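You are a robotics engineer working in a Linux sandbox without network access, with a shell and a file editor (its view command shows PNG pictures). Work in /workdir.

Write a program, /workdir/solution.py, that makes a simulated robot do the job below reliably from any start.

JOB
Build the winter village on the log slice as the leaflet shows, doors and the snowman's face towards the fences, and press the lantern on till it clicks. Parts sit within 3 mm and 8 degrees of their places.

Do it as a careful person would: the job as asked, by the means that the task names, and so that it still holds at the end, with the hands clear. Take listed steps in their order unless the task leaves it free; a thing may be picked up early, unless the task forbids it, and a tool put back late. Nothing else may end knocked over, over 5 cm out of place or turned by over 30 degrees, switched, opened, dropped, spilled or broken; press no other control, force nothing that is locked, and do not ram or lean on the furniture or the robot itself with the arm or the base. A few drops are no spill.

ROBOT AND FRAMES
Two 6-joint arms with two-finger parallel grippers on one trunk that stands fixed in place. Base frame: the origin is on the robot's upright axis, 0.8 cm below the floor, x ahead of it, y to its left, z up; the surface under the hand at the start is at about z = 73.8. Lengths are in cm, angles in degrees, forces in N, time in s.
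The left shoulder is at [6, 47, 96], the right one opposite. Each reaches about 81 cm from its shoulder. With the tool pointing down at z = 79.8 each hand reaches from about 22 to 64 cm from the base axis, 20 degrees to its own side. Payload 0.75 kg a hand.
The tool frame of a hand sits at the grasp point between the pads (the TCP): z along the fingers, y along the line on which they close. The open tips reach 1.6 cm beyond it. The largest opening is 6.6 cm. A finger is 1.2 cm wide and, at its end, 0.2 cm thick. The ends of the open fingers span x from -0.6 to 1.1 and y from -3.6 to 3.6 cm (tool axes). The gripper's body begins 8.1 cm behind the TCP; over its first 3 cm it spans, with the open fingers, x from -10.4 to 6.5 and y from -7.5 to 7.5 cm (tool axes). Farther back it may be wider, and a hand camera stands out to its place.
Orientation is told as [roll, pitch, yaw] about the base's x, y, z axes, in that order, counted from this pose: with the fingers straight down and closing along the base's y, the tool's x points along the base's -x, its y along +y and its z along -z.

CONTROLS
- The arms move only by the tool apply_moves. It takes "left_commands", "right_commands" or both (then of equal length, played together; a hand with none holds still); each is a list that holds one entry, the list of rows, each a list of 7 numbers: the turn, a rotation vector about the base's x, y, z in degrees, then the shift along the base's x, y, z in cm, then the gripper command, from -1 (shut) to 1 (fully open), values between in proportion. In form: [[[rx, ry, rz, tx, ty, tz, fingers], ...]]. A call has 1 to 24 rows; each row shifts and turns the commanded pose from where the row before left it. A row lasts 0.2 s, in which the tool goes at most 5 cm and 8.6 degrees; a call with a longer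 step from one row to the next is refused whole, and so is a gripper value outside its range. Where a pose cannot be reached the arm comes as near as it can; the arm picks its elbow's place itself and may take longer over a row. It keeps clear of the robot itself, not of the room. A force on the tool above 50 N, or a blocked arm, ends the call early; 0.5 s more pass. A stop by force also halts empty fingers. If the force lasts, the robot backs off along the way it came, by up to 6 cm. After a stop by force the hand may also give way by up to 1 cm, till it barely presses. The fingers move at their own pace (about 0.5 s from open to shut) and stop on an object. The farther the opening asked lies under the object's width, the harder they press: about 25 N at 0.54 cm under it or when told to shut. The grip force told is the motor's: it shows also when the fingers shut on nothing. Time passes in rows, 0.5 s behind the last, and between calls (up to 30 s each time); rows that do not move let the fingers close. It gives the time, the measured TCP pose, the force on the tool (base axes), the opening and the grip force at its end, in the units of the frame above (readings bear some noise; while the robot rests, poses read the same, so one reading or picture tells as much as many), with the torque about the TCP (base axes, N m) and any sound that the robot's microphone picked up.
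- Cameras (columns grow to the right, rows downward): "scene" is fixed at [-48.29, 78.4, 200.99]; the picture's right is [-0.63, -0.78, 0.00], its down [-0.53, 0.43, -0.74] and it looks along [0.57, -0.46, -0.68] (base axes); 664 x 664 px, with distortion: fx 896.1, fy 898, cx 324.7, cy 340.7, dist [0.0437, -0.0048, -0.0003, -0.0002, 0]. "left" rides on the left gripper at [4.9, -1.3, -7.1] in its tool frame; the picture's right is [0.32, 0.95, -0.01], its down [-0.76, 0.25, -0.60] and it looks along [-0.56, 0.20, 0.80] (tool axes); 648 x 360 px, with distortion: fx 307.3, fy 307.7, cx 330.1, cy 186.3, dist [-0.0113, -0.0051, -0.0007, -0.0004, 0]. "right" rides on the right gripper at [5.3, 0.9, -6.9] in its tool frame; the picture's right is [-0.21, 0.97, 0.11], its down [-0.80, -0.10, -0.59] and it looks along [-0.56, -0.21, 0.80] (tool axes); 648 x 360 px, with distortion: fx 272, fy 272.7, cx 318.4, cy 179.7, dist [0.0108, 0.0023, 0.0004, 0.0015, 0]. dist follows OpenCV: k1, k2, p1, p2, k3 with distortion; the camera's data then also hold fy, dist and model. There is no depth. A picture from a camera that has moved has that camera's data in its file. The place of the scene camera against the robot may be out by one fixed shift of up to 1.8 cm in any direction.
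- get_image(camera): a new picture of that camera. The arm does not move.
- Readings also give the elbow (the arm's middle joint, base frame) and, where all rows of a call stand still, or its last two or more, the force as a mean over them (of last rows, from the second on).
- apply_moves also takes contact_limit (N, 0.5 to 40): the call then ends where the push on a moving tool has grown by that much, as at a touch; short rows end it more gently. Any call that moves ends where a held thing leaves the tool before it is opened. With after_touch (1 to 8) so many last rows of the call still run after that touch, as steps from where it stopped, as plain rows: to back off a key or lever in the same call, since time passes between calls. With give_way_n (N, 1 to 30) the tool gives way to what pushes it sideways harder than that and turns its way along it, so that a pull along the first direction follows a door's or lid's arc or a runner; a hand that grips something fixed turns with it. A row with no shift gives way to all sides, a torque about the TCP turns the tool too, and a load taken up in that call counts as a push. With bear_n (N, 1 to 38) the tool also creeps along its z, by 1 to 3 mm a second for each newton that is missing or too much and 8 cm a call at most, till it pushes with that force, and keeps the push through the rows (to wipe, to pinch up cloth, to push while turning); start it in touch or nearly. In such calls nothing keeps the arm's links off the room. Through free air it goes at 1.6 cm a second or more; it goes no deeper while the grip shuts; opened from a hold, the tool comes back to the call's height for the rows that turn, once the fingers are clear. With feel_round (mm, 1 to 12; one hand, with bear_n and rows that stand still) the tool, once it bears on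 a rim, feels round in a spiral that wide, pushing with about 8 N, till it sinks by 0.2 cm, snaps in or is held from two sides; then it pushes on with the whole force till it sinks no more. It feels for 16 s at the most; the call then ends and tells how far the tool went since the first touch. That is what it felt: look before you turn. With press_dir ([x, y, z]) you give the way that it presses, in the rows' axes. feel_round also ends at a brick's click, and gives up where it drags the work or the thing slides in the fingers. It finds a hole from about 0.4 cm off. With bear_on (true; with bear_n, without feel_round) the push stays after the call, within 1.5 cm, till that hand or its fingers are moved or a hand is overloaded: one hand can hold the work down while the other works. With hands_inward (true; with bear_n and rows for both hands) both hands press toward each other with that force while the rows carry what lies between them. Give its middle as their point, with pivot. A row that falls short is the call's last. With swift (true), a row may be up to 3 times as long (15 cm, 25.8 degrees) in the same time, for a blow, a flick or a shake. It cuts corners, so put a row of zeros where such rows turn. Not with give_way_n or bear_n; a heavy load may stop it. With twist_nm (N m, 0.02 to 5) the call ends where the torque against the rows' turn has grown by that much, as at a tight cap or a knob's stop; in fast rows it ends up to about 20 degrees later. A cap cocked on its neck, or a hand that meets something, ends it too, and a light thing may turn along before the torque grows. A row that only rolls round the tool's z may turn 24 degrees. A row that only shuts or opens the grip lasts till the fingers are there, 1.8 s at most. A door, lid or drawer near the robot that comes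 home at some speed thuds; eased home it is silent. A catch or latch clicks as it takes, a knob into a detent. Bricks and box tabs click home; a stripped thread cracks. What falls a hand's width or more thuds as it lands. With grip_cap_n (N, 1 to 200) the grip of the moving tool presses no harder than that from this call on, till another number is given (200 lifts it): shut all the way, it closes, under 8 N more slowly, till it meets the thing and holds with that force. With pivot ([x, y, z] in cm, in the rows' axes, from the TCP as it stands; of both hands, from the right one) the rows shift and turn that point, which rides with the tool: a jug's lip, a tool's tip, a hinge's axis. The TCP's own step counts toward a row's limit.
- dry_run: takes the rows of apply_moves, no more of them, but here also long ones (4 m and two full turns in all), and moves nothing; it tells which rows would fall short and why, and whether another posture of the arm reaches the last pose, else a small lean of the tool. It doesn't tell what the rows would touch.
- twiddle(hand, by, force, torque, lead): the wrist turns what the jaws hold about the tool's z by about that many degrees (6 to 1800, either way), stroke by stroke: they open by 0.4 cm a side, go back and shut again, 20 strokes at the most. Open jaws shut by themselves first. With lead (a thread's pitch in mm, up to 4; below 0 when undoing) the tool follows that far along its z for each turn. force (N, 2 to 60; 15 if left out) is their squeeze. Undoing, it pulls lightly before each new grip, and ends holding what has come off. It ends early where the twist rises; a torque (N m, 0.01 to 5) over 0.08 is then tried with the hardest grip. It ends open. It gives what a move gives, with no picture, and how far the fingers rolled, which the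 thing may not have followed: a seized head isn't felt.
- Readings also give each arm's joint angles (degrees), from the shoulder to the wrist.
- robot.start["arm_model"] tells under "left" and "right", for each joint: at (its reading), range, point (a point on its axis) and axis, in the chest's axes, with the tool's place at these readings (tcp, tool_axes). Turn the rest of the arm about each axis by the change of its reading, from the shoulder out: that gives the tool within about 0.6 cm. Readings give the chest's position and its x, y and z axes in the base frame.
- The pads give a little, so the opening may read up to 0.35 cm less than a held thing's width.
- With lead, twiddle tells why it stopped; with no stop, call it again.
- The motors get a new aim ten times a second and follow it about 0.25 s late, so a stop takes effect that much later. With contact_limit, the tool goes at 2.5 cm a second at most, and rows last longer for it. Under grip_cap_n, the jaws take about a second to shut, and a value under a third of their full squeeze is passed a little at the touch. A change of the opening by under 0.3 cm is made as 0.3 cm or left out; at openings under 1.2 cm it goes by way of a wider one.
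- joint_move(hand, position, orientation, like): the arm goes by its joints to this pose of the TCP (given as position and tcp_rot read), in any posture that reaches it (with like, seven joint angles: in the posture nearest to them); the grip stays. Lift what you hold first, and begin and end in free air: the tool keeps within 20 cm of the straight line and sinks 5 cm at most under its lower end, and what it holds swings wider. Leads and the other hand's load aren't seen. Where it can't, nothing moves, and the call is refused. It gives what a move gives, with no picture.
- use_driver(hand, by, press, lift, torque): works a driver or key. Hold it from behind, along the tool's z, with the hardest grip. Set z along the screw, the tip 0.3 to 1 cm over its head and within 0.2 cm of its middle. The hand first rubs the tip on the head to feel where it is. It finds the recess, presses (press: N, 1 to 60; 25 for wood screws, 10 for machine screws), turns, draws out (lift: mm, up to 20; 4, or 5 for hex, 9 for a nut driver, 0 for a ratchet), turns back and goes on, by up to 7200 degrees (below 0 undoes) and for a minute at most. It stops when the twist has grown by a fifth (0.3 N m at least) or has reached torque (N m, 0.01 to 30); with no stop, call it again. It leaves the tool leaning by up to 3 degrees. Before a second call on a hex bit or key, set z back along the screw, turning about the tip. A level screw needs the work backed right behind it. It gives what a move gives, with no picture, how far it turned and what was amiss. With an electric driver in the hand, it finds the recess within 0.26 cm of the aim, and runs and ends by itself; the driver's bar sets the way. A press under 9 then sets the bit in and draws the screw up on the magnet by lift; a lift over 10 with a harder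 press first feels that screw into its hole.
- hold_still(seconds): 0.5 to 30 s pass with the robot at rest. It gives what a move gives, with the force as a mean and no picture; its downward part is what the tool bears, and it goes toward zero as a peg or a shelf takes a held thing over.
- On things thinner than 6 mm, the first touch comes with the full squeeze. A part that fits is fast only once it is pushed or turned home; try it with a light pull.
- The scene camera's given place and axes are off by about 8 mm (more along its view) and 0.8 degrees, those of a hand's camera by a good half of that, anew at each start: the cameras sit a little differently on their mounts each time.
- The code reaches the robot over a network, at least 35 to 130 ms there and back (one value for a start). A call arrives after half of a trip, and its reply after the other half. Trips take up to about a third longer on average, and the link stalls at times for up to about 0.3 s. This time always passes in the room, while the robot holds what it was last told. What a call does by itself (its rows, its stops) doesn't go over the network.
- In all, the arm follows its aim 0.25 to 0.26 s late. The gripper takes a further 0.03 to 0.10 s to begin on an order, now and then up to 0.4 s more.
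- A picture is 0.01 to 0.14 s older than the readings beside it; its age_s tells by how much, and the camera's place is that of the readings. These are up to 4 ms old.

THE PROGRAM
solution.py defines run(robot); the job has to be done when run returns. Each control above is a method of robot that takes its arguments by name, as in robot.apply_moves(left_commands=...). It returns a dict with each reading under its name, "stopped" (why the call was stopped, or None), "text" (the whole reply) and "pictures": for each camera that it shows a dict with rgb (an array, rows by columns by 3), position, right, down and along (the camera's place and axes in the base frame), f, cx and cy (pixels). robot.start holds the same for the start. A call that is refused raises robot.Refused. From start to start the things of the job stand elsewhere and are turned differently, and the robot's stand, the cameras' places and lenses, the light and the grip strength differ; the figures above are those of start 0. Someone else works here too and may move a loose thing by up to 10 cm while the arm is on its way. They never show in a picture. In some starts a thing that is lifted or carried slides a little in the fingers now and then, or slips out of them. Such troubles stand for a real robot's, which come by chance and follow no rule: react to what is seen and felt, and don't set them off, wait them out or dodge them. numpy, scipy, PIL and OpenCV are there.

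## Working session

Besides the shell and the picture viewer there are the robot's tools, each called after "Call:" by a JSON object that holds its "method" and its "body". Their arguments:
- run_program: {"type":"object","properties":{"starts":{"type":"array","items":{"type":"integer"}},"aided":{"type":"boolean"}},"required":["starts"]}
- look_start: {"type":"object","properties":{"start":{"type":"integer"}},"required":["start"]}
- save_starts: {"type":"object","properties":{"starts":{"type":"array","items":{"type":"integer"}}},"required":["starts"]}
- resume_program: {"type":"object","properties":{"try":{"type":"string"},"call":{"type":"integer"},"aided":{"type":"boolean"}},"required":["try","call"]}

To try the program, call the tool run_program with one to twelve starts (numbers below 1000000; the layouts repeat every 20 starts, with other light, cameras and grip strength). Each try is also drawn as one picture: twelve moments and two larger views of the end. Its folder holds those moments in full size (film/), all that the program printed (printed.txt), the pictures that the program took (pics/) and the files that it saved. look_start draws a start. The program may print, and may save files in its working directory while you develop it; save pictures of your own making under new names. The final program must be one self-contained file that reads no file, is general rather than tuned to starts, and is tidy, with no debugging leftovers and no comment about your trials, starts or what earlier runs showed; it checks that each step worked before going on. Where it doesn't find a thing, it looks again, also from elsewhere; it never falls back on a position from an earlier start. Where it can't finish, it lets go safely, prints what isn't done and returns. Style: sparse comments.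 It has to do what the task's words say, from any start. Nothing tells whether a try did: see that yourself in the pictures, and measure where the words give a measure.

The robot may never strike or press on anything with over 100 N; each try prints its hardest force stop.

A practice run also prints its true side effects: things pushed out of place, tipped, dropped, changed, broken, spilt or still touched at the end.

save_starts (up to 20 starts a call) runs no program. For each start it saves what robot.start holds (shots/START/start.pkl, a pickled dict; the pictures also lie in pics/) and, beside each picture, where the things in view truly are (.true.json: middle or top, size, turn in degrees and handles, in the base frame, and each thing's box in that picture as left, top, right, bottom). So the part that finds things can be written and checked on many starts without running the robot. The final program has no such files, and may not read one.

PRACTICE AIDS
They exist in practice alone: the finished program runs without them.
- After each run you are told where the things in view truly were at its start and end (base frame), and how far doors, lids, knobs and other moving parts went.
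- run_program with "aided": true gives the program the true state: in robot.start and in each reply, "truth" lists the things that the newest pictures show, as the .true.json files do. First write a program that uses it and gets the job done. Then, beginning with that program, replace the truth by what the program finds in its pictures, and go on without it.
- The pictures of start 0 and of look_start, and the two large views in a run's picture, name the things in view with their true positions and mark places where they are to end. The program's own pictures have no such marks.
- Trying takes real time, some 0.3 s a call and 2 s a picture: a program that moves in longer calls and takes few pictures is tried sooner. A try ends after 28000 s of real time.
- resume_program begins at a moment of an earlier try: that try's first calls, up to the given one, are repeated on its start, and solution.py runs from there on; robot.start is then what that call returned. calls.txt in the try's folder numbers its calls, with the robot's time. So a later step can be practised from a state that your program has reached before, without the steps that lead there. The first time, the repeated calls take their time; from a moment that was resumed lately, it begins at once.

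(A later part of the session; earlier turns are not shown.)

```bash
cd /workdir && cat dev/src/30_vision.py dev/src/35_find.py
```

```text
# ---------------------------------------------------------------- pictures

RECESS, MAT, TABLE = -0.8, -2.4, -3.6  # heights from the slice's face
MAT_HALF = np.array([37.9, 15.9])


def camera_pose(picture):
    T = shift(picture['position'])
    T[:3, :3] = Rotation.from_matrix(np.transpose([picture['right'], picture['down'], picture['along']])).as_matrix()
    return T


def sample(image, pixels, mode=cv2.INTER_LINEAR):
    flat = np.float32(pixels).reshape(-1, 2)
    padded = np.zeros((len(flat) // 512 + 1, 512, 2), np.float32)
    padded.reshape(-1, 2)[:len(flat)] = flat
    values = cv2.remap(image, padded, None, mode).reshape((-1,) + image.shape[2:])
    return values[:len(flat)].reshape(pixels.shape[:-1] + image.shape[2:])


class View:
    """An undistorted picture with its camera's pose. What lies below floor is out of sight."""
    floor = -np.inf

    def __init__(self, picture, pose=None):
        self.focal = np.array([picture['f'], picture.get('fy', picture['f'])])
        self.middle = np.array([picture['cx'], picture['cy']])
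        K = self.K = np.array([[self.focal[0], 0, self.middle[0]], [0, self.focal[1], self.middle[1]], [0, 0, 1]])
        rgb = np.ascontiguousarray(picture['rgb'], np.uint8)
        maps = cv2.initUndistortRectifyMap(K, np.float64(picture.get('dist', np.zeros(5))), None, K,
                                           rgb.shape[1::-1], cv2.CV_32FC1)
        self.rgb = cv2.remap(rgb, *maps, cv2.INTER_CUBIC, borderMode=cv2.BORDER_REPLICATE)
        inside = cv2.remap(np.ones(rgb.shape[:2], np.uint8), *maps, cv2.INTER_NEAREST)
        self.frame = cv2.erode(inside, np.ones((5, 5)), borderValue=0)
        self.clear = self.frame.copy()
        self.smooth = cv2.GaussianBlur(np.float32(self.rgb), (0, 0), 0.7)
        self.pose = camera_pose(picture) if pose is None else pose

    def pixels(self, points):
        P = (self.K @ inverse(self.pose)[:3]).astype(points.dtype)
        u, v, depth = P[:, :3] @ points.reshape(-1, 3).T + P[:, 3:]
        depth = np.where(depth > 0.05, depth, 1e-3)
        return np.stack([u / depth, v / depth], -1).reshape(points.shape[:-1] + (2,))

    def cover(self, hulls, margin=2):
        """Mask of the pixels that convex sets of points cover."""
        mask = np.zeros_like(self.frame)
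        for corners in hulls:
            outline = cv2.convexHull(np.int32(np.rint(np.clip(self.pixels(corners), -9000, 9000))))
            cv2.fillConvexPoly(mask, outline, 1)
        return cv2.dilate(mask, np.ones((2 * margin + 1, 2 * margin + 1)))

    def without(self, hulls):
        """The same view with the pixels of some things left out."""
        view = copy.copy(self)
        ahead = [hull for hull in hulls if np.all((hull - self.pose[:3, 3]) @ self.pose[:3, 2] > 0.3)]
        view.clear = self.clear & ~self.cover(ahead, 3)
        return view

    def ground_cover(self, points):
        """Like cover, for a dense set of points of which some may be behind the camera."""
        ahead = points[(points - self.pose[:3, 3]) @ self.pose[:3, 2] > 2]
        return self.cover([ahead] if len(ahead) else [], 0)

    def encode(self, S, mat):
        """Gives each pixel a code for its colour and for what lies behind: table, mat or slice."""
        sheet = grid(np.linspace(-1, 1, 20), np.linspace(-1, 1, 10), [0])
        log = carried(S, np.r_[SLICE_POINTS, SLICE_POINTS + MAT * UP] * [1.05, 1.06, 1])
        zone = np.maximum(self.ground_cover(carried(mat, sheet * [*MAT_HALF - 0.8, 1])), 2 * self.ground_cover(log))
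        self.codes = (self.rgb >> 3) @ np.int32([1024, 32, 1]) + np.int32(zone) * 32 ** 3
        self.work = self.clear & self.ground_cover(carried(mat, sheet * [*MAT_HALF + 14, 1]))


FINGER_TIP = np.array([[-.07, 0, 1.6], [.92, 0, 1.6], [-.07, .18, 1.6], [.92, .18, 1.6],
                       [-2.04, .54, -4], [2.05, .54, -4], [-2.04, 2.65, -4], [2.05, 2.65, -4]])
FINGER_ROOT = np.array([[x, y, z] for x, z in [(-2.04, -4), (2, -3.75), (2.7, -4.5), (2.9, -5.1), (2.7, -5.7), (1.4, -8.1), (-3.5, -8.1)]
                        for y in (.155 - .097 * z, 2.7)])


def fingers(width):
    return [(corners + [0, width / 2, 0]) * [1, side, 1] for corners in (FINGER_TIP, FINGER_ROOT) for side in (-1, 1)]


def finger_edges(view, T):
    """The fingers' outline in a view whose pose is in the tool's frame."""
    found = []
    for side in (-1, 1):
        for a, b, shares, outward in ((0, 4, np.linspace(.04, .95, 25), [-1, -1, 0]),
                                      (0, 1, np.linspace(.15, .85, 8), [0, -1, 1]),
                                      (3, 7, np.linspace(.04, .6, 25), [1, 1, 0])):
            if outward[1] > 0 or view.width / 2 - side * view.pose[1, 3] > 0.6:
                along = FINGER_TIP[b] - FINGER_TIP[a]
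                found += [np.multiply([FINGER_TIP[a] + share * along + [0, view.width / 2, 0], along, outward], [1, side, 1])
                          for share in shares]
    points, tangents, outward = np.swapaxes(found, 0, 1) @ T[:3, :3].T
    return points + T[:3, 3], tangents, outward


RECESSES = [(-4, 6, 2.85, 2.85), (.4, 6, 5.05, 3.65), (10.5, .5, 4.25, 3.25), (-5, -8.2, 5.65, 1.45), (2.8, -8.2, 5.65, 1.45)]
BORES = [(-10.5, 4, 3.13), (7.8, 7.2, 3.13), (-12.2, -3, 2.53), (10.2, -6.2, 2.53), (-4.5, -1.5, 2.22), (3.5, -1.8, 2.73)]


def slice_edges():
    """Points on the edges of the slice's pale face, with the directions in which it lies."""
    points, normals = [], []
    for x, y, long, wide in RECESSES:
        for side in (-1, 1):
            for a in np.linspace(-.42, .42, int(3 * long)):
                points.append([x + a * long, y + side * wide / 2, 0])
                normals.append([0, side, 0])
            for a in np.linspace(-.36, .36, int(3 * wide)):
                points.append([x + side * long / 2, y + a * wide, 0])
                normals.append([side, 0, 0])
    for (x, y, across), a in itertools.product(BORES, np.arange(0, 360, 20) * DEG):
        normals.append([np.cos(a), np.sin(a), 0])
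        points.append([x, y, 0] + np.multiply(normals[-1], across / 2))
    for a in np.arange(0, 360, 2) * DEG:
        normals.append(-unit(np.array([np.cos(a) / 16.3, np.sin(a) / 11.85, 0])))
        points.append([16.29 * np.cos(a), 11.85 * np.sin(a), 0] - normals[-1] * (.048 * np.sin(5 * a + .15) + .033 * np.sin(11 * a - 1.17)))
    return np.array(points), np.array(normals, float)


SLICE_POINTS, SLICE_NORMALS = slice_edges()
PALENESS = np.float32([0.1, 0.3, 0.6])


def slopes(grey, blur):
    """Gradient field with the strong edges all equally long."""
    grey = cv2.GaussianBlur(grey, (0, 0), blur)
    field = np.dstack([cv2.Sobel(grey, -1, 1, 0), cv2.Sobel(grey, -1, 0, 1)]) / 8
    return field / (length(field)[..., None] + 9 / blur)


def search_slice(view, height):
    """Rough pose of the slice, wherever it lies in the picture."""
    cell, corner = 0.4, np.array([10.0, -55.0])
    spots = grid(np.arange(275), np.arange(190))[:, ::-1] * cell + corner
    pixels = view.pixels(np.c_[spots, np.full(len(spots), height)]).reshape(275, 190, 2)
    field = slopes(sample(view.smooth, pixels) @ PALENESS, 1) * sample(view.clear, pixels)[..., None]
    best = (-np.inf, None)
    for yaw in np.arange(0, 360, 3) * DEG:
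        template = np.zeros((91, 91, 2), np.float32)
        at = np.rint(carried(turn(2, yaw), SLICE_POINTS) / cell).astype(int) + 45
        np.add.at(template, (at[:, 1], at[:, 0]), carried(turn(2, yaw), SLICE_NORMALS)[:, :2])
        _, score, _, place = cv2.minMaxLoc(cv2.matchTemplate(field, template, cv2.TM_CCORR))
        if score > best[0]:
            best = (score, shift([*(corner + np.add(place, 45) * cell), height]) @ turn(2, yaw))
    return best[1]


def swing_to_slice(view, T, span):
    """The slice's pose T, swung about the camera by up to span degrees to match the picture."""
    field = slopes(view.smooth @ PALENESS, 2.5) * view.clear[..., None]
    points, normals = carried(T, SLICE_POINTS[::2]), SLICE_NORMALS[::2] @ T[:3, :3].T
    across = across_edges(view, points, np.cross(normals, UP), normals)[1]
    steps = np.arange(-span, span + 0.1, 0.8)
    swings = view.pose @ motion(grid(steps, steps, steps[::2], [0], [0], [0]) * DEG) @ inverse(view.pose)
    scores = np.sum(sample(field, view.pixels(carried(swings, points))) * across, (1, 2))
    return swings[np.argmax(scores)] @ T


def across_edges(view, points, tangents, outward):
    """Pixels of edge points and the directions across their edges."""
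    pixels = view.pixels(points)
    across = unit((view.pixels(points + 0.01 * tangents) - pixels)[:, ::-1] * [1, -1])
    side = np.sum((view.pixels(points + 0.01 * outward) - pixels) * across, 1)
    return pixels, across * np.where(side < 0, -1, 1)[:, None]


def nearest_edges(view, pixels, across, reach, contrast=None):
    """How far along `across` the picture has an edge, and how strong it is."""
    steps = np.arange(-reach - 1, reach + 1.1, 0.5)
    line = pixels[:, None] + steps[:, None] * across[:, None]
    colours = sample(view.smooth, line)
    rise = colours[:, 2:] - colours[:, :-2]
    rise = length(rise) / 1.7 if contrast is None else np.maximum(rise @ contrast, 0)
    a, b, c = rise[:, :-2], rise[:, 1:-1], rise[:, 2:]
    peak = b * (b >= a) * (b >= c) * sample(view.clear, line[:, 2:-2], cv2.INTER_NEAREST)
    best = np.arange(len(pixels)), np.argmax(peak * np.exp(-(steps[2:-2] / reach) ** 2), 1)
    finer = 0.25 * (a[best] - c[best]) / np.minimum(a[best] - 2 * b[best] + c[best], -1e-6)
    return steps[2:-2][best[1]] + np.clip(finer, -0.5, 0.5), peak[best]


def fit(views, edges_of, T, prior, reaches, anchor=None, contrast=None):
    """Moves the pose T till its edges lie on those in the views.

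    Gives the pose, the information that the views hold on it, and the share of edges met.
    """
    anchor = T if anchor is None else anchor
    for reach in reaches:
        rates, gaps, strengths = [], [], []
        for view in views:
            points, tangents, outward = edges_of(view, T)
            pixels, across = across_edges(view, points, tangents, outward)
            seen = sample(view.clear, pixels, cv2.INTER_NEAREST) > 0
            points, pixels, across = points[seen], pixels[seen], across[seen]
            gap, strength = nearest_edges(view, pixels, across, reach, contrast)
            depth = (points - view.pose[:3, 3]) @ view.pose[:3, 2]
            pull = np.c_[across * view.focal, -np.sum(across * (pixels - view.middle), 1)]
            pull = pull @ view.pose[:3, :3].T / depth[:, None]
            rates.append(np.c_[np.cross(points - T[:3, 3], pull), pull])
            gaps.append(gap)
            strengths.append(strength)
        rate, gap, strength = map(np.concatenate, (rates, gaps, strengths))
        trust = np.clip((strength - 2) / 8, 0, 1)
        spread, step = max(0.45, reach / 4), np.zeros(6)
        for softness in (3, 1.5, 1, 1):
            weight = trust / (1 + ((gap - rate @ step) / (softness * spread)) ** 2) / (2 * spread) ** 2
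            information = rate.T * weight @ rate
            step = np.linalg.solve(information + prior, rate.T * weight @ gap + prior @ change(T, anchor))
        T = nudged(T, step)
    met = (abs(gap - rate @ step) < 1) & (strength > 3)
    return T, information, met.sum() / (len(met) + 10)


def fit_slice(views, T, prior, reaches):
    def edges_of(view, T):
        normals = SLICE_NORMALS @ T[:3, :3].T
        return carried(T, SLICE_POINTS), np.cross(normals, T[:3, 2]), normals
    return fit(views, edges_of, T, prior, reaches, contrast=PALENESS)


def find_slice(view, T):
    """Fits the slice near T or, failing that, wherever it is in the picture."""
    found = fit_slice([view], swing_to_slice(view, T, 4), firmness(5, 5, 3, 3), [10, 6, 4, 2, 2])
    if found[2] > 0.55:
        return found
    return fit_slice([view], swing_to_slice(view, search_slice(view, T[2, 3]), 2.4), firmness(5, 10, 3, 3), [14, 10, 6, 4, 2, 2])


def least_squares(residuals, x, spread, rounds=4):
    for _ in range(rounds):
        r = residuals(x)
        J = np.stack([(residuals(x + step) - r) * 1e3 for step in np.diag(spread) * 1e-3], 1)
        x = x - spread * np.linalg.solve(J.T @ J, J.T @ r)
    return x


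# ---------------------------------------------------------------- finding parts

# brightness, redness and blueness against the mat's colour (logarithms), then their spreads
PAINTS = {
    'white': (.15, .22, .05, .32, .055, .06), 'wood': (0, .31, -.11, .45, .09, .12),
    'red': (-.55, 1.05, .08, .35, .38, .25), 'brown': (-.45, .47, -.08, .4, .12, .09),
    'blue': (-.55, -.13, .44, .36, .15, .14), 'teal': (-.9, -.15, .14, .45, .15, .07),
    'fir': (-1.15, .08, -.09, .48, .075, .06), 'black': (-1.0, .13, .06, .32, .09, .06),
    'yellow': (-.3, .35, -.5, .3, .11, .25), 'mat': (-.3, .005, -.012, .33, .03, .03),
}


def paint_table(views):
    """For each colour code of one camera, the chance of each paint; common colours are background."""
    codes = np.concatenate([view.codes[view.work > 0][::5] for view in views])
    common = np.bincount(codes, minlength=3 * 32 ** 3).reshape(3, -1)
    common = common / (common.sum(1, keepdims=True) + 1)
    levels = grid(*[np.arange(4, 256, 8)] * 3) + 15
    tones = np.log(levels) @ [[1 / 3, 1, 0], [1 / 3, -1, -1], [1 / 3, 0, 1]]
    tones -= np.median(tones[codes[codes // 32 ** 3 == 1] - 32 ** 3], 0)
    common[0] *= tones[:, 0] > np.quantile(tones[codes[codes < 32 ** 3], 0], 0.6) - 0.5
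    common[1] *= tones[:, 1] < 0.1
    mean, spread = np.hsplit(np.array(list(PAINTS.values())), 2)
    chance = (1 + np.sum(((tones[:, None] - mean) / spread) ** 2, 2) / 10) ** -6.5
    chance *= 32 / spread.prod(1) / levels.prod(1)[:, None]
    total = chance.sum(1) + 2 / levels.prod(1)
    table = chance / (total + common)[..., None]
    table[..., -1] = chance[:, -1] / total
    return np.float32(table).reshape(-1, len(PAINTS))


def find_mat(views, S):
    """The pose of the green mat's top, turned about like the slice."""
    spots = grid(np.arange(-45, 45.1, 0.4), np.arange(-22, 22.1, 0.4), [MAT])
    beside = carried(S, grid(np.r_[-30:-19, 20:31], np.arange(-7, 8), [MAT]))
    greens = []
    for view in views:
        redness = np.log((view.smooth[..., 0] + 15) / (view.smooth[..., 1] + 15))
        greens.append(np.float32((redness < np.quantile(sample(redness, view.pixels(beside)), 0.2) + 0.18) - 0.15) * view.clear)
    best = (-np.inf, None)
    for T in S @ turn(2, np.arange(-35, 36) * DEG):
        votes = sum(sample(green, view.pixels(carried(T, spots))) for view, green in zip(views, greens))
        votes = cv2.blur(votes.reshape(226, 111), tuple(np.int32(5 * MAT_HALF[::-1])), borderType=cv2.BORDER_CONSTANT)
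        if votes.max() > best[0]:
            best = (votes.max(), T @ shift(spots[votes.argmax()]))
    return best[1]


@functools.cache
def probes(shape):
    """Points just inside and outside a shape, with what each paint counts for there."""
    names = np.array(list(PAINTS))
    own = np.clip([6 * np.mean(shape.paints == name) for name in names], 0, 1)
    inner, outer = shape.skin - 0.25 * shape.normals, shape.skin + 0.7 * shape.normals
    inside = np.flatnonzero((shape.distance(inner) < -0.15) & np.isin(shape.paints, names))[:40]
    outside = np.flatnonzero((shape.distance(outer) > 0.5) & (outer[:, 2] > 0))[:40]
    dark = np.isin(names, ['black', 'fir', 'teal', 'brown'])
    own = np.maximum(own, 0.5 * dark * (own[dark].max() > 0.9))
    weights = np.maximum(shape.paints[inside, None] == names, 0.4 * own) - 0.25 * (own < 0.1)
    return np.r_[inner[inside], outer[outside]], np.r_[weights, np.tile(-0.8 * own, (40, 1))]


def paint_votes(views, points, weights):
    """The weighted paints that the views show at sets of points, as a mean for each set."""
    kinds, kind = np.unique(np.float32(weights), axis=0, return_inverse=True)
    points = np.float32(points)
    total, seen = np.zeros(points.shape[:-1], np.float32), np.float32(0.7)
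    for view in views:
        pixels = view.pixels(points)
        clear = sample(view.clear, pixels, cv2.INTER_NEAREST)
        if kinds.tobytes() not in view.tables:
            view.tables[kinds.tobytes()] = view.tables[None] @ kinds.T
        total += clear * view.tables[kinds.tobytes()][sample(view.codes, pixels, cv2.INTER_NEAREST), kind.ravel()]
        seen = seen + clear
    return np.mean(total / seen, -1)


def likeness(views, shape, poses):
    """How well the colours in and around a shape fit at each of the poses, up to about 0.6."""
    points, weights = probes(shape)
    return 2 * paint_votes(views, carried(poses, points), weights)


def best_views(views, point, count):
    seeing = [view for view in views if sample(view.clear, view.pixels(point[None]))[0]]
    return sorted(seeing, key=lambda view: length(view.pose[:3, 3] - point))[:count]


def edge_presence(view, pixels, across):
    rise, run = (length(sample(view.smooth, pixels + step) - sample(view.smooth, pixels - step))
                 for step in (across, across[:, ::-1] * [1, -1]))
    return np.clip((rise - 2 * run - 6) / 25, 0, 1) * sample(view.clear, pixels)


def outline_score(views, shape, T):
    """Share of the outline along which the pictures have an edge that runs the same way."""
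    present, seen = 0, 10
    for view in views:
        pixels, across = across_edges(view, *shape.edges(view, T, creases=False))
        present += edge_presence(view, pixels, 1.5 * across).sum()
        seen += np.count_nonzero(sample(view.clear, pixels))
    return present / seen


def slide_to_edges(views, shape, T, span):
    """The pose within span cm of T, on the same level, whose outline meets the most edges."""
    steps = np.linspace(-span, span, 9)
    moves = nudged(T, grid([0], [0], steps[::2] / 4, steps, steps, [0])) @ inverse(T)
    scores = np.zeros(len(moves))
    for view in views:
        points, tangents, outward = shape.edges(view, T, creases=False)
        every = len(points) // 40 + 1
        across = across_edges(view, points[::every], tangents[::every], outward[::every])[1]
        across *= max(1.5, span / 5 * view.focal[0] / length(view.pose[:3, 3] - T[:3, 3]))
        scores += edge_presence(view, view.pixels(carried(moves, points[::every])), across).sum(1)
    return moves[np.argmax(scores)] @ T


def peaks(points, scores, apart, count):
    order, found = np.argsort(-scores), []
    while len(order) and len(found) < count:
        found.append(order[0])
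        order = order[length(points[order] - points[order[0]]) > apart]
    return found


def judge(views, shape, T):
    return max(likeness(views, shape, T), 0) ** 0.5 * outline_score(views, shape, T)


def candidates(views, shape, spots, attitudes, count=4):
    """The likeliest poses of a shape that rests on one of the spots, each with its score."""
    body = carried(attitudes[0], shape.corners)
    column = np.linspace(.15, .7, 5)[:, None] * body[:, 2].max() * UP
    ring = column + (length(body[:, :2]).max() + 1) * turn(2, np.arange(5) * 144 * DEG)[:, :3, 0]
    outside = probes(shape)[1][-5:]
    rough = paint_votes(views, spots[:, None] + np.r_[column, ring], np.r_[-outside, outside])
    leads = []
    for spot in spots[peaks(spots, rough, 2, 4 * count)]:
        chosen = best_views(views, spot + column[2], 8)
        if chosen:
            for step in (0.9, 0.5, 0.25):
                around = spot + step * grid([-1, 0, 1], [-1, 0, 1], [0])
                scores = likeness(chosen, shape, shift(around)[:, None] @ attitudes)
                spot = around[scores.max(1).argmax()]
            leads.append((spot, scores.max(0), chosen))
    found = []
    for index in peaks(np.array([lead[0] for lead in leads]), np.array([lead[1].max() for lead in leads]), 1, count):
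        spot, scores, chosen = leads[index]
        poses = [slide_to_edges(chosen, shape, shift(spot) @ attitudes[best], 0.8) for best in np.argsort(-scores)[:4]]
        T = max(poses, key=lambda T: outline_score(chosen, shape, T))
        T = fit(chosen, shape.edges, T, firmness(.3, 10, .3, .08), [4, 3, 2])[0]
        found.append((judge(chosen, shape, T), T))
    return found
```

```bash
cd /workdir && cat dev/src/40_arm.py dev/src/45_site.py
```

```text
# ---------------------------------------------------------------- arms

UPPER_ARM, FOREARM, HAND = np.array([6.0, 0.0, 30.0]), 30.0, 20.0
JOINT_LOW = np.array([-170, -60, 23, -165, 14, -168]) * DEG
JOINT_HIGH = np.array([170, 68.5, 165, 165, 121, 168]) * DEG
WIDEST = 6.6
# spreads of: joint offsets, their growth with load, the shoulder's pose, the camera's mount
ERROR_SPREAD = np.r_[np.array([1, 1, 1.5, 3, 3, 3, .01, .5, .5, .3, .3, .01, .15, .15, .01]) * DEG,
                     [.3] * 3, [.15 * DEG] * 3, [.03] * 3]


def joint_loads(q):
    """Gravity's torque on each joint, as a share of its largest."""
    fore = q[..., 1] + q[..., 2]
    s, c = np.sin(fore), np.cos(fore)
    s3, c3, s4, c4 = np.sin(q[..., 3]), np.cos(q[..., 3]), np.sin(q[..., 4]), np.cos(q[..., 4])
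    elbow = 0.8 * s + 0.2 * (s * c4 + c * c3 * s4)
    return np.stack([0 * s, 0.57 * np.sin(q[..., 1] + 0.2) + 0.43 * elbow, elbow,
                     -s * s3 * s4, s * c3 * c4 + c * s4, 0 * s], -1)


def forward(q):
    """Tool pose from the shoulder."""
    return (turn(2, q[..., 0]) @ turn(1, q[..., 1]) @ shift(UPPER_ARM) @ turn(1, q[..., 2])
            @ shift(FOREARM * UP) @ turn(2, q[..., 3]) @ turn(1, q[..., 4]) @ turn(2, q[..., 5])
            @ shift(HAND * UP))


def backward(T):
    """Joint angles for a tool pose from the shoulder; out of reach the elbow is just past its limit."""
    wrist = T[..., :3, 3] - HAND * T[..., :3, 2]
    upper, crook = length(UPPER_ARM), np.arctan2(UPPER_ARM[0], UPPER_ARM[2])
    bend = np.arccos(np.clip((length(wrist) ** 2 - upper ** 2 - FOREARM ** 2) / (2 * upper * FOREARM), -1, 1))
    bend = np.maximum(bend, JOINT_LOW[2] - crook - 4 * DEG)
    lift = (np.arctan2(length(wrist[..., :2]), wrist[..., 2]) - crook
            - np.arctan2(FOREARM * np.sin(bend), upper + FOREARM * np.cos(bend)))
    waist = np.arctan2(wrist[..., 1], wrist[..., 0])
    M = inverse(turn(2, waist) @ turn(1, lift + bend + crook)) @ T
    return np.stack([waist, lift, bend + crook, np.arctan2(M[..., 1, 2], M[..., 0, 2]),
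                     np.arccos(np.clip(M[..., 2, 2], -1, 1)), np.arctan2(M[..., 2, 1], -M[..., 2, 0])], -1)


def tool_pose(position, yaw, lean):
    """The tool pointing down, its fingers swung by lean towards the direction yaw."""
    return shift(position) @ turn(2, yaw) @ turn(1, np.pi - lean)


class Arm:
    """One arm: its calibration, and moves that allow for the friction in its joints."""

    def __init__(self, robot, name):
        start = robot.start
        self.robot, self.name = robot, name
        self.shoulder = np.add(start['chest position'], start['arm_model'][name]['point'][1])
        self.errors = np.zeros(len(ERROR_SPREAD))
        self.strain = np.zeros(6)
        self.load = self.hold = self.first_hold = None
        self.tables, self.clicked = {}, False
        self.read(start)
        self.opening = self.width
        self.given_mount = inverse(shift(self.shoulder) @ forward(self.q)) @ camera_pose(start['pictures'][name])
        self.fitted_mount = self.given_mount

    def read(self, reply):
        T = shift(reply[self.name + '_position'] - self.shoulder)
        T[:3, :3] = Rotation.from_euler('xyz', reply[self.name + '_tcp_rot'], degrees=True).as_matrix()
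        self.q = backward(T @ turn(1, np.pi))
        self.width = reply[self.name + '_gripper_width']
        self.force = np.array(reply.get(self.name + '_mean force', reply[self.name + '_wrist_force']))
        self.clicked |= any(sound in str(reply.get('heard')) for sound in ('click', 'snap'))
        self.reply = reply

    def tool_at(self, q, errors=None):
        e = self.errors if errors is None else errors
        return shift(self.shoulder) @ motion(e[12:18]) @ forward(q + e[:6] + e[6:12] * joint_loads(q))

    def mount(self, errors=None):
        return self.fitted_mount @ motion((self.errors if errors is None else errors)[18:])

    @property
    def tool(self):
        return self.tool_at(self.q)

    def joints_for(self, T):
        e = self.errors
        q = backward(inverse(shift(self.shoulder) @ motion(e[12:18])) @ T) - e[:6]
        return q - e[6:12] * joint_loads(q)

    def reaches(self, T):
        q = self.joints_for(T)
        return np.all((q > JOINT_LOW) & (q < JOINT_HIGH), -1)

    def bearing(self, point):
        return np.arctan2(point[1] - self.shoulder[1], point[0] - self.shoulder[0])

    @staticmethod
    def play(q):
        """How far each joint's command must lead before the joint moves."""
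        return (np.array([.14, .55, .2, .1, .12, .1]) + [0, .82, .2, 0, 0, 0] * abs(joint_loads(q))) * DEG

    @staticmethod
    def sag(q):
        return np.array([0, 2, .45, .35, .3, 0]) * joint_loads(q) * DEG

    def send(self, steps):
        fingers = float(np.clip(2 * self.opening / WIDEST - 1, -1, 1))
        rows = [[*map(float, step[:3] / DEG), *map(float, step[3:]), fingers] for step in steps]
        self.read(self.robot.apply_moves(**{self.name + '_commands': [rows]}))
        return self.reply

    def follow(self, path, trust=1.0):
        """Goes through the joint angles of path. False if the arm was stopped.

        trust is the share of the miss at the end that the next move makes up for: none in contact.
        """
        before = reached = self.q
        strain = self.strain
        aims = [before + strain - self.sag(before)]
        for q in path:
            moving = abs(q - reached) > 0.02 * DEG + 0.1 * self.play(q) * ((q - reached) * strain < 0)
            strain = np.where(moving, np.sign(q - reached) * self.play(q), strain)
            reached = np.where(moving, q, reached)
            aims.append(reached + strain - self.sag(reached))
        poses, steps = forward(np.array(aims)), []
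        for step in change(poses[:-1], poses[1:]):
            count = int(max(length(step[3:]) / 4.9, length(step[:3]) / (8.4 * DEG))) + 1
            steps += [step / count] * count
        steps.append(np.zeros(6))
        for begin in range(0, len(steps), 24):
            if self.send(steps[begin:begin + 24])['stopped']:
                break
        self.strain = strain + reached - self.q
        if self.reply['stopped']:
            self.strain = self.sag(self.q)
        else:
            play = self.play(self.q)
            pulled = (self.q - before) * np.sign(strain) > 0.12 * DEG
            self.strain += trust * (np.where(pulled, np.sign(strain) * play, np.clip(self.strain, -play, play)) - self.strain)
        return not self.reply['stopped']

    def go(self, *goals, pace=1.2, trust=0.5):
        """Goes straight through nearby poses."""
        legs = [self.line(a, b, pace) for a, b in zip((self.tool, *goals), goals)]
        return self.follow(np.concatenate(legs), trust=trust)

    def lean_on(self, more):
        """Winds the joints' commands further against what the hand bears on."""
        before = self.q
        aim = before + self.strain - self.sag(before)
        self.send([change(forward(aim), forward(aim + more)) / 2] * 2 + [np.zeros(6)] * 2)
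        self.strain = self.sag(self.q) if self.reply['stopped'] else self.strain + more + before - self.q

    def line(self, start, goal, pace=3.0):
        """Joint angles along the straight way between two poses."""
        whole = change(start, goal)
        count = int(max(length(whole[3:]) / pace, length(whole[:3]) / (1.6 * pace * DEG))) + 1
        return self.joints_for(nudged(start, np.arange(1, count + 1)[:, None] / count * whole))

    def sweep(self, start, goal):
        """Joint angles along a way on which the joints turn evenly and the height changes evenly."""
        a, b = self.joints_for(start), self.joints_for(goal)
        share = np.linspace(0, 1, 301)
        path = a + share[:, None] * (b - a)
        poses = self.tool_at(path)
        poses[:, 2, 3] = np.maximum(poses[:, 2, 3], start[2, 3] + share * (goal[2, 3] - start[2, 3]))
        path = self.joints_for(poses)
        steps = change(poses[:-1], poses[1:])
        rows = np.r_[0, np.cumsum(np.maximum(length(steps[:, 3:]) / 4, length(steps[:, :3]) / (7.5 * DEG)))]
        marks = np.linspace(min(0.3, rows[-1]), rows[-1], int(rows[-1]) + 2)
        return np.stack([np.interp(marks, rows, joint) for joint in path.T], 1)

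    def set_fingers(self, opening, rows=3):
        self.opening = min(opening, WIDEST)
        self.send(np.zeros((rows, 6)))

    def look(self):
        picture = self.robot.get_image(camera=self.name)['pictures'][self.name]
        self.q = backward(shift(-self.shoulder) @ camera_pose(picture) @ inverse(self.given_mount))
        view = View(picture, self.tool @ self.mount())
        view.q, view.width, view.tool, view.arm = self.q, self.width, self.tool, self
        view.clear[view.cover([carried(self.tool, corners) for corners in fingers(self.width)]) > 0] = 0
        return view


# ---------------------------------------------------------------- the work place

def hand_points(width):
    """Points on the underside of a hand, in the tool's frame."""
    shares = np.r_[0, .07, .15, .25:1.01:.125][:, None, None]
    tip = (FINGER_TIP[:4] + shares * (FINGER_TIP[4:] - FINGER_TIP[:4])).reshape(-1, 2, 3)
    finger = np.concatenate([*tip, tip.mean(1), FINGER_ROOT]) + [0, width / 2, 0]
    return np.concatenate([finger, finger * [1, -1, 1],
                           grid(np.linspace(-3.3, 3.5, 4), np.linspace(-7.8, 7.8, 9), [-7.7]),
                           grid([-3.3, 3.5], np.linspace(-7.8, 7.8, 9), [-12.5]),
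                           grid([3.5, 6.8], [-2.7, -.9, .9, 2.7], [-5.3, -8.5]),
                           grid(np.linspace(-12.8, -5, 5), [-2.8, -.9, .9, 2.8], [-9.5]),
                           grid([-12.8], [-2.8, 0, 2.8], [-13, -17]),
                           grid([-4, 4], [-3.3, 0, 3.3], [-15, -18, -21, -24])])


class Relief:
    """A map of the heights of things, each given by its corners."""
    CELL, CORNER = 0.2, np.array([0, -80])

    def __init__(self, hulls):
        heights = np.zeros((800, 500), np.float32)
        for corners in sorted(hulls, key=lambda corners: corners[:, 2].max()):
            outline = cv2.convexHull(np.int32(np.rint((corners[:, :2] - self.CORNER) / self.CELL)))
            cv2.fillConvexPoly(heights, outline, float(corners[:, 2].max()))
        self.maps = {0: heights}

    def height(self, points, margin=0):
        """The greatest height within margin of each point."""
        cells = round(margin / self.CELL)
        if cells not in self.maps:
            self.maps[cells] = cv2.dilate(self.maps[0], cv2.getStructuringElement(cv2.MORPH_ELLIPSE, (2 * cells + 1,) * 2))
        return sample(self.maps[cells], (points[..., :2] - self.CORNER) / self.CELL, cv2.INTER_NEAREST)

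    def gap(self, points, margin):
        return np.min(points[..., 2] - self.height(points, margin), -1)


ROUND = 24
LEANS = np.arange(-175, 181, 5) * DEG
TIP = np.array([0.43, 0, 1.6])


def grip(height, width, yaw=0, bite=0.0, span=0.0, cost=0.0):
    """A hold at a height on a part's axis; the fingertips reach bite beyond it and must clear span."""
    grasps = tool_pose(height * UP, yaw * DEG, LEANS) @ shift(bite * UP - TIP)
    return grasps, width, max(span, width), cost


class Kind:
    """How a sort of part is recognised, held and joined.

    turns: how often its outline repeats round its axis; joint: size and depth of what fits together;
    mark: two points on the door or nose, the distance to its surroundings, the colours that set it off.
    """

    def __init__(self, turns, joint, *grips, mark=None, sure=0.24):
        self.turns = turn(2, np.arange(turns) * 2 * np.pi / turns)
        self.round = turns == ROUND
        self.joint, self.depth, self.mark, self.sure = np.array(joint[:2]), joint[2], mark, sure
        grasps, self.widths, self.spans, self.costs = map(np.array, zip(*grips))
        self.grasps = self.turns[:, None, None] @ grasps


def door(x, y):
    return [x, y, .9], [x, y, 1.7], .85, [-1, 0, 0]


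NOSE = [0, -1.35, 1.45], [0, -1.7, 1.45], .55, [1, 0, -1]
KINDS = {
    'cottage': Kind(2, (4.2, 3.2, .8), grip(2.3, 3.2), grip(2.3, 4.2, 90, cost=.3), grip(3, 3.2, cost=1.5), grip(3, 4.2, 90, cost=2),
                    mark=door(.82, -1.62)),
    'blue roof': Kind(2, (3, 1.6, .7), grip(.55, 4.4, bite=.15), grip(.9, 5.6, 90)),
    'brown roof': Kind(2, (2.2, 1.2, .7), grip(.55, 4, bite=.15, cost=1.5), grip(.9, 4.8, 90)),
    'spire': Kind(ROUND, (1, 1, .7), grip(.65, 2.9, bite=.2)),
    'tower': Kind(4, (2.8, 2.8, .8), grip(4, 2.8), grip(6.3, 2.8, cost=1), mark=door(0, -1.42)),
    'church': Kind(2, (5, 3.6, .8), grip(2.5, 3.6), grip(2.5, 5, 90, cost=.5), grip(3.5, 3.6, cost=1.5), grip(3.5, 5, 90, cost=2),
                   mark=door(0, -1.82)),
    'snowman body': Kind(ROUND, (2.6, 2.6, .8), grip(2.37, 3.4, bite=.7)),
    'snowman head': Kind(ROUND, (.8, .8, .7), grip(1.4, 2.4, bite=.6), mark=NOSE),
    'fence': Kind(2, (5.6, 1.4, .8), grip(3, .6, bite=.6, span=1.4), grip(3, 5.6, 90, bite=.3, cost=2)),
    'spruce': Kind(ROUND, (2.4, 2.4, .8), grip(1.6, 2.45, span=3.1), grip(2.95, 2.65, bite=.9, span=3.1, cost=1), sure=.14),
    'fir': Kind(ROUND, (3, 3, .8), grip(3.2, 3.55, bite=1, span=4), grip(5.1, 2.75, span=3, cost=4), sure=.14),
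    'lamp post': Kind(ROUND, (2.1, 2.1, .8), grip(2.6, 1.2, span=1.6), grip(4, 1.2, span=1.6, cost=1), sure=.17),
    'lantern': Kind(ROUND, (.6, .6, .78), grip(.85, 1.6, bite=.25, span=1.9)),
    'hat': Kind(ROUND, (.6, .6, .59), grip(1.05, 1.6, bite=.25, span=1.8)),
}


class Part:
    def __init__(self, name, pose):
        self.name, self.shape, self.kind, self.pose = name, SHAPES[name], KINDS[name], pose

    @property
    def middle(self):
        return carried(self.pose, self.shape.middle[None])[0]

    @property
    def top(self):
        return carried(self.pose, self.shape.corners)[:, 2].max()

    def hulls(self):
        return [carried(self.pose, solid.corners) for solid in self.shape.solids]

    def tiers(self):
        """The part as a stack of slabs, each as wide as all above it."""
        points = carried(self.pose, np.r_[self.shape.corners, self.shape.skin])
        levels = np.linspace(points[:, 2].min(), self.top, 9)
        return [np.minimum(points[points[:, 2] >= low], [np.inf, np.inf, high]) for low, high in zip(levels, levels[1:])]

    def overlaps(self, other):
        points = carried(inverse(other.pose) @ self.pose, self.shape.skin[:200])
        return np.mean(other.shape.distance(points) < 0.15) > 0.4


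class Place:
    """Where a part belongs: on the slice or on the part in another place.

    side is the way along the slice's x on which a neighbour stands close.
    """

    def __init__(self, name, offset, base=None, side=0):
        self.name, self.offset, self.base, self.side, self.part = name, shift(offset), base, side, None

    def pose(self, S):
        return (self.base.pose(S) if self.base else S) @ self.offset

    def seat(self, S):
        """Like pose, but right over the part below as it stands."""
        T = self.pose(S)
        if self.base:
            T[:2, 3] = (self.base.part.pose @ self.offset)[:2, 3]
        return T


def leaflet():
    """The places in the leaflet's order."""
    tower, church, cottage, *fences = ([x, y, RECESS] for x, y, _, _ in RECESSES)
    *trees, post, body = ([x, y, RECESS] for x, y, _ in BORES)
    cottage, church, tower = Place('cottage', cottage), Place('church', church, side=-1), Place('tower', tower, side=1)
    body, post = Place('snowman body', body), Place('lamp post', post)
    head = Place('snowman head', 4 * UP, body)
    return [*(Place('fence', spot) for spot in fences), cottage, church, tower,
            Place('brown roof', 3.8 * UP, cottage), Place('blue roof', 4.4 * UP, church, side=-1), Place('spire', 8.5 * UP, tower),
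            body, head, Place('hat', 2.48 * UP, head), post, Place('lantern', 5.82 * UP, post),
            *(Place(name, spot) for name, spot in zip(['fir', 'fir', 'spruce', 'spruce'], trees))]


class Site:
    """The arms and what is known of the things on the table."""

    def __init__(self, robot):
        self.robot = robot
        self.arms = [Arm(robot, name) for name in ('left', 'right')]
        self.places, self.parts, self.busy = leaflet(), [], None
        self.home = self.post_hole = None
        scene = View(robot.start['pictures']['scene'])
        S = fit_slice([scene], search_slice(scene, 76.8), firmness(1, 10, 3, .5), [5, 3, 2, 2])[0]
        self.slice = shift(S[:3, 3]) @ turn(2, heading(S))
        self.mat = find_mat([scene], self.slice)

    def ground(self):
        long, wide = MAT_HALF
        return [grid([0, 100], [-80, 80], [self.slice[2, 3] + TABLE]),
                carried(self.mat, grid([-long, long], [-wide, wide], [0])),
                carried(self.slice, SLICE_POINTS * [1.045, 1.055, 1])]

    def relief(self, *without):
        """All that a hand must stay clear of; the leaflet rises behind the mat."""
        long, wide = MAT_HALF
        hulls = self.ground() + [grid([0, 18], [-80, 80], [87])]
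        hulls += [carried(self.mat, grid([-80, 80], [wide + behind, 90], [1.7 * behind - 2])) for behind in range(2, 18)]
        if len(self.parts) < len(self.places):
            hulls.append(carried(self.mat, grid([-long - 6, long + 6], [-wide - 6, wide], [9.5])))
        return Relief(hulls + [tier for part in self.parts if part not in without for tier in part.tiers()])

    def hiding(self, view, part):
        """The view without the things that stand before a part, and without what is under ground."""
        eye = view.pose[:3, 3]
        view = view.without([hull for other in self.parts if other is not part for hull in other.hulls()
                             if length(hull.mean(0) - eye) < length(part.middle - eye)])
        view.floor = Relief(self.ground()).height(part.middle[None])[0] - 0.15
        return view

    def loose(self):
        return [part for part in self.parts if all(part is not place.part for place in self.places)]

    def bears(self, part):
        """Whether a part is over the slice."""
        return length(carried(inverse(self.slice), part.middle[None])[0, :2] / [16.5, 12]) < 1

    def move_slice(self, S):
        for part in self.parts:
            if self.bears(part) and all(part is not arm.load for arm in self.arms):
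                part.pose = S @ inverse(self.slice) @ part.pose
        self.slice = S

    def track_slice(self, views):
        """Follows small shifts of the slice. False if the views do not show it."""
        if not views:
            return False
        views = [view.without([hull for part in self.parts for hull in part.hulls()]) for view in views]
        level = shift([*self.slice[:2, 3], self.mat[2, 3] - MAT]) @ turn(2, heading(self.slice))
        S, _, met = max((fit_slice(views, level, firmness(.1, 1, .2, .06), reaches)
                         for reaches in ([4, 3, 2, 2], [12, 8, 5, 3, 2, 2])), key=lambda found: found[2])
        note('   slice %.2f' % met, change(self.slice, S) / ([DEG] * 3 + [.1] * 3))
        if met > 0.45:
            self.move_slice(S)
        return met > 0.45

    def travel(self, arm, goal):
        """Goes up, across and down to goal. The other arm makes way first."""
        if self.busy not in (None, arm):
            self.park(self.busy)
        self.busy = arm
        relief, points = self.relief(arm.load), hand_points(max(arm.width, arm.opening))
        if arm.load:
            points = np.r_[points, carried(arm.hold, arm.load.shape.skin[:150])]
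        start = arm.tool
        for level in min(start[2, 3], goal[2, 3]) + np.arange(0, 30):
            a, b = (raised(T, max(level - T[2, 3], 0)) for T in (start, goal))
            across = arm.sweep(a, b)
            if relief.gap(carried(arm.tool_at(across), points), 2.4).min() > 1.5:
                break
        return arm.follow(np.r_[arm.line(start, a), across, arm.line(b, goal)])

    def park(self, arm):
        self.travel(arm, tool_pose(arm.shoulder + [24, 3 * np.sign(arm.shoulder[1]), 8], 0, 0))
        self.busy = None

    def viewpoint(self, arm, target, distance, yaw, lean):
        """The free pose nearest to the wish from which the camera has target beside the fingers."""
        wish = [distance, arm.bearing(target) + yaw * DEG * np.sign(arm.shoulder[1]), lean * DEG]
        options = wish + grid(np.arange(-4, 17, 2), np.arange(-60, 61, 15) * DEG, np.arange(-30, 46, 5) * DEG)
        poses = tool_pose(np.zeros(3), options[:, 1], options[:, 2])
        ahead = carried(arm.mount(), options[:, :1] * unit(np.array([0, -0.3, 1])))
        poses[:, :3, 3] = target - carried(poses, ahead[:, None])[:, 0]
        poses = poses[np.argsort(length((options - wish) / [4, 25 * DEG, 10 * DEG]))]
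        poses = poses[arm.reaches(poses) & (poses[:, 0, 3] > 21)]
        poses = poses[self.relief().gap(carried(poses, hand_points(WIDEST)), 2.4) > 2]
        return poses[0] if len(poses) else None

    def look_at(self, arm, target, *wish):
        pose = self.viewpoint(arm, target, *wish)
        if pose is None:
            return None
        arm.opening = WIDEST
        self.travel(arm, pose)
        return arm.look()


# ---------------------------------------------------------------- calibration

def fit_mount(arm):
    """Finds where the camera sits on the hand from how it sees the fingers."""
    views = []
    for opening in (4, WIDEST):
        arm.set_fingers(opening)
        view = arm.look()
        view.pose, view.clear = arm.given_mount, view.frame
        views.append(view)
    fits = [fit(views, finger_edges, shift(-ahead * arm.given_mount[:3, 2]), firmness(1, 1, .8, .8),
                [30, 20, 10, 6, 4, 2, 2], np.eye(4), PALENESS) for ahead in (-1, 0, 1, 1.8)]
    arm.fitted_mount = inverse(max(fits, key=lambda found: found[2])[0]) @ arm.given_mount


def solve_errors(site, sights):
    """The arms' errors and the slice's pose that agree best with all sightings of the slice."""
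    spread = np.r_[ERROR_SPREAD, ERROR_SPREAD, 1e-4, 1e-4, .1, 3, 3, 3]

    def residuals(x):
        out = [x / spread]
        for arm, errors in zip(site.arms, x[:-6].reshape(2, -1)):
            if sights[arm]:
                q, seen, weight = map(np.array, zip(*sights[arm]))
                miss = change(nudged(site.slice, x[-6:]), arm.tool_at(q, errors) @ arm.mount(errors) @ seen)
                out.append((weight @ miss[..., None]).ravel())
        return np.concatenate(out)

    x = least_squares(residuals, np.r_[site.arms[0].errors, site.arms[1].errors, np.zeros(6)], spread, 3)
    site.arms[0].errors, site.arms[1].errors = x[:-6].reshape(2, -1)
    S = nudged(site.slice, x[-6:] * [0, 0, 1, 1, 1, 1])
    site.slice, site.mat = S, S @ inverse(site.slice) @ site.mat


def calibrate(site):
    wishes = [(30, 0, 0), (28, 45, -10), (24, 100, 0), (26, 140, -10), (24, 40, 30),
              (24, 0, 35), (24, -45, 20), (26, -100, -5), (22, -20, -15)]
    sights = {arm: [] for arm in site.arms}
    site.park(site.arms[1])
    for arm in site.arms:
        site.travel(arm, site.viewpoint(arm, site.slice[:3, 3], *wishes[0]))
        fit_mount(arm)
        for wish in wishes:
            view = site.look_at(arm, site.slice[:3, 3], *wish)
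            if view is None:
                continue
            S, information, met = find_slice(view, site.slice)
            if met > 0.55:
                weight = np.linalg.inv(np.linalg.inv(information) + np.linalg.inv(firmness(.08, .08, .04, .04)))
                sights[arm].append((view.q, inverse(view.pose) @ S, np.linalg.cholesky(weight).T))
                solve_errors(site, sights)
        note(arm.name, len(sights[arm]), arm.errors[:6] / DEG, site.slice[:3, 3], heading(site.slice) / DEG)
        if len(sights[arm]) < 4:
            raise Unfinished('the log slice was not seen well enough')
```

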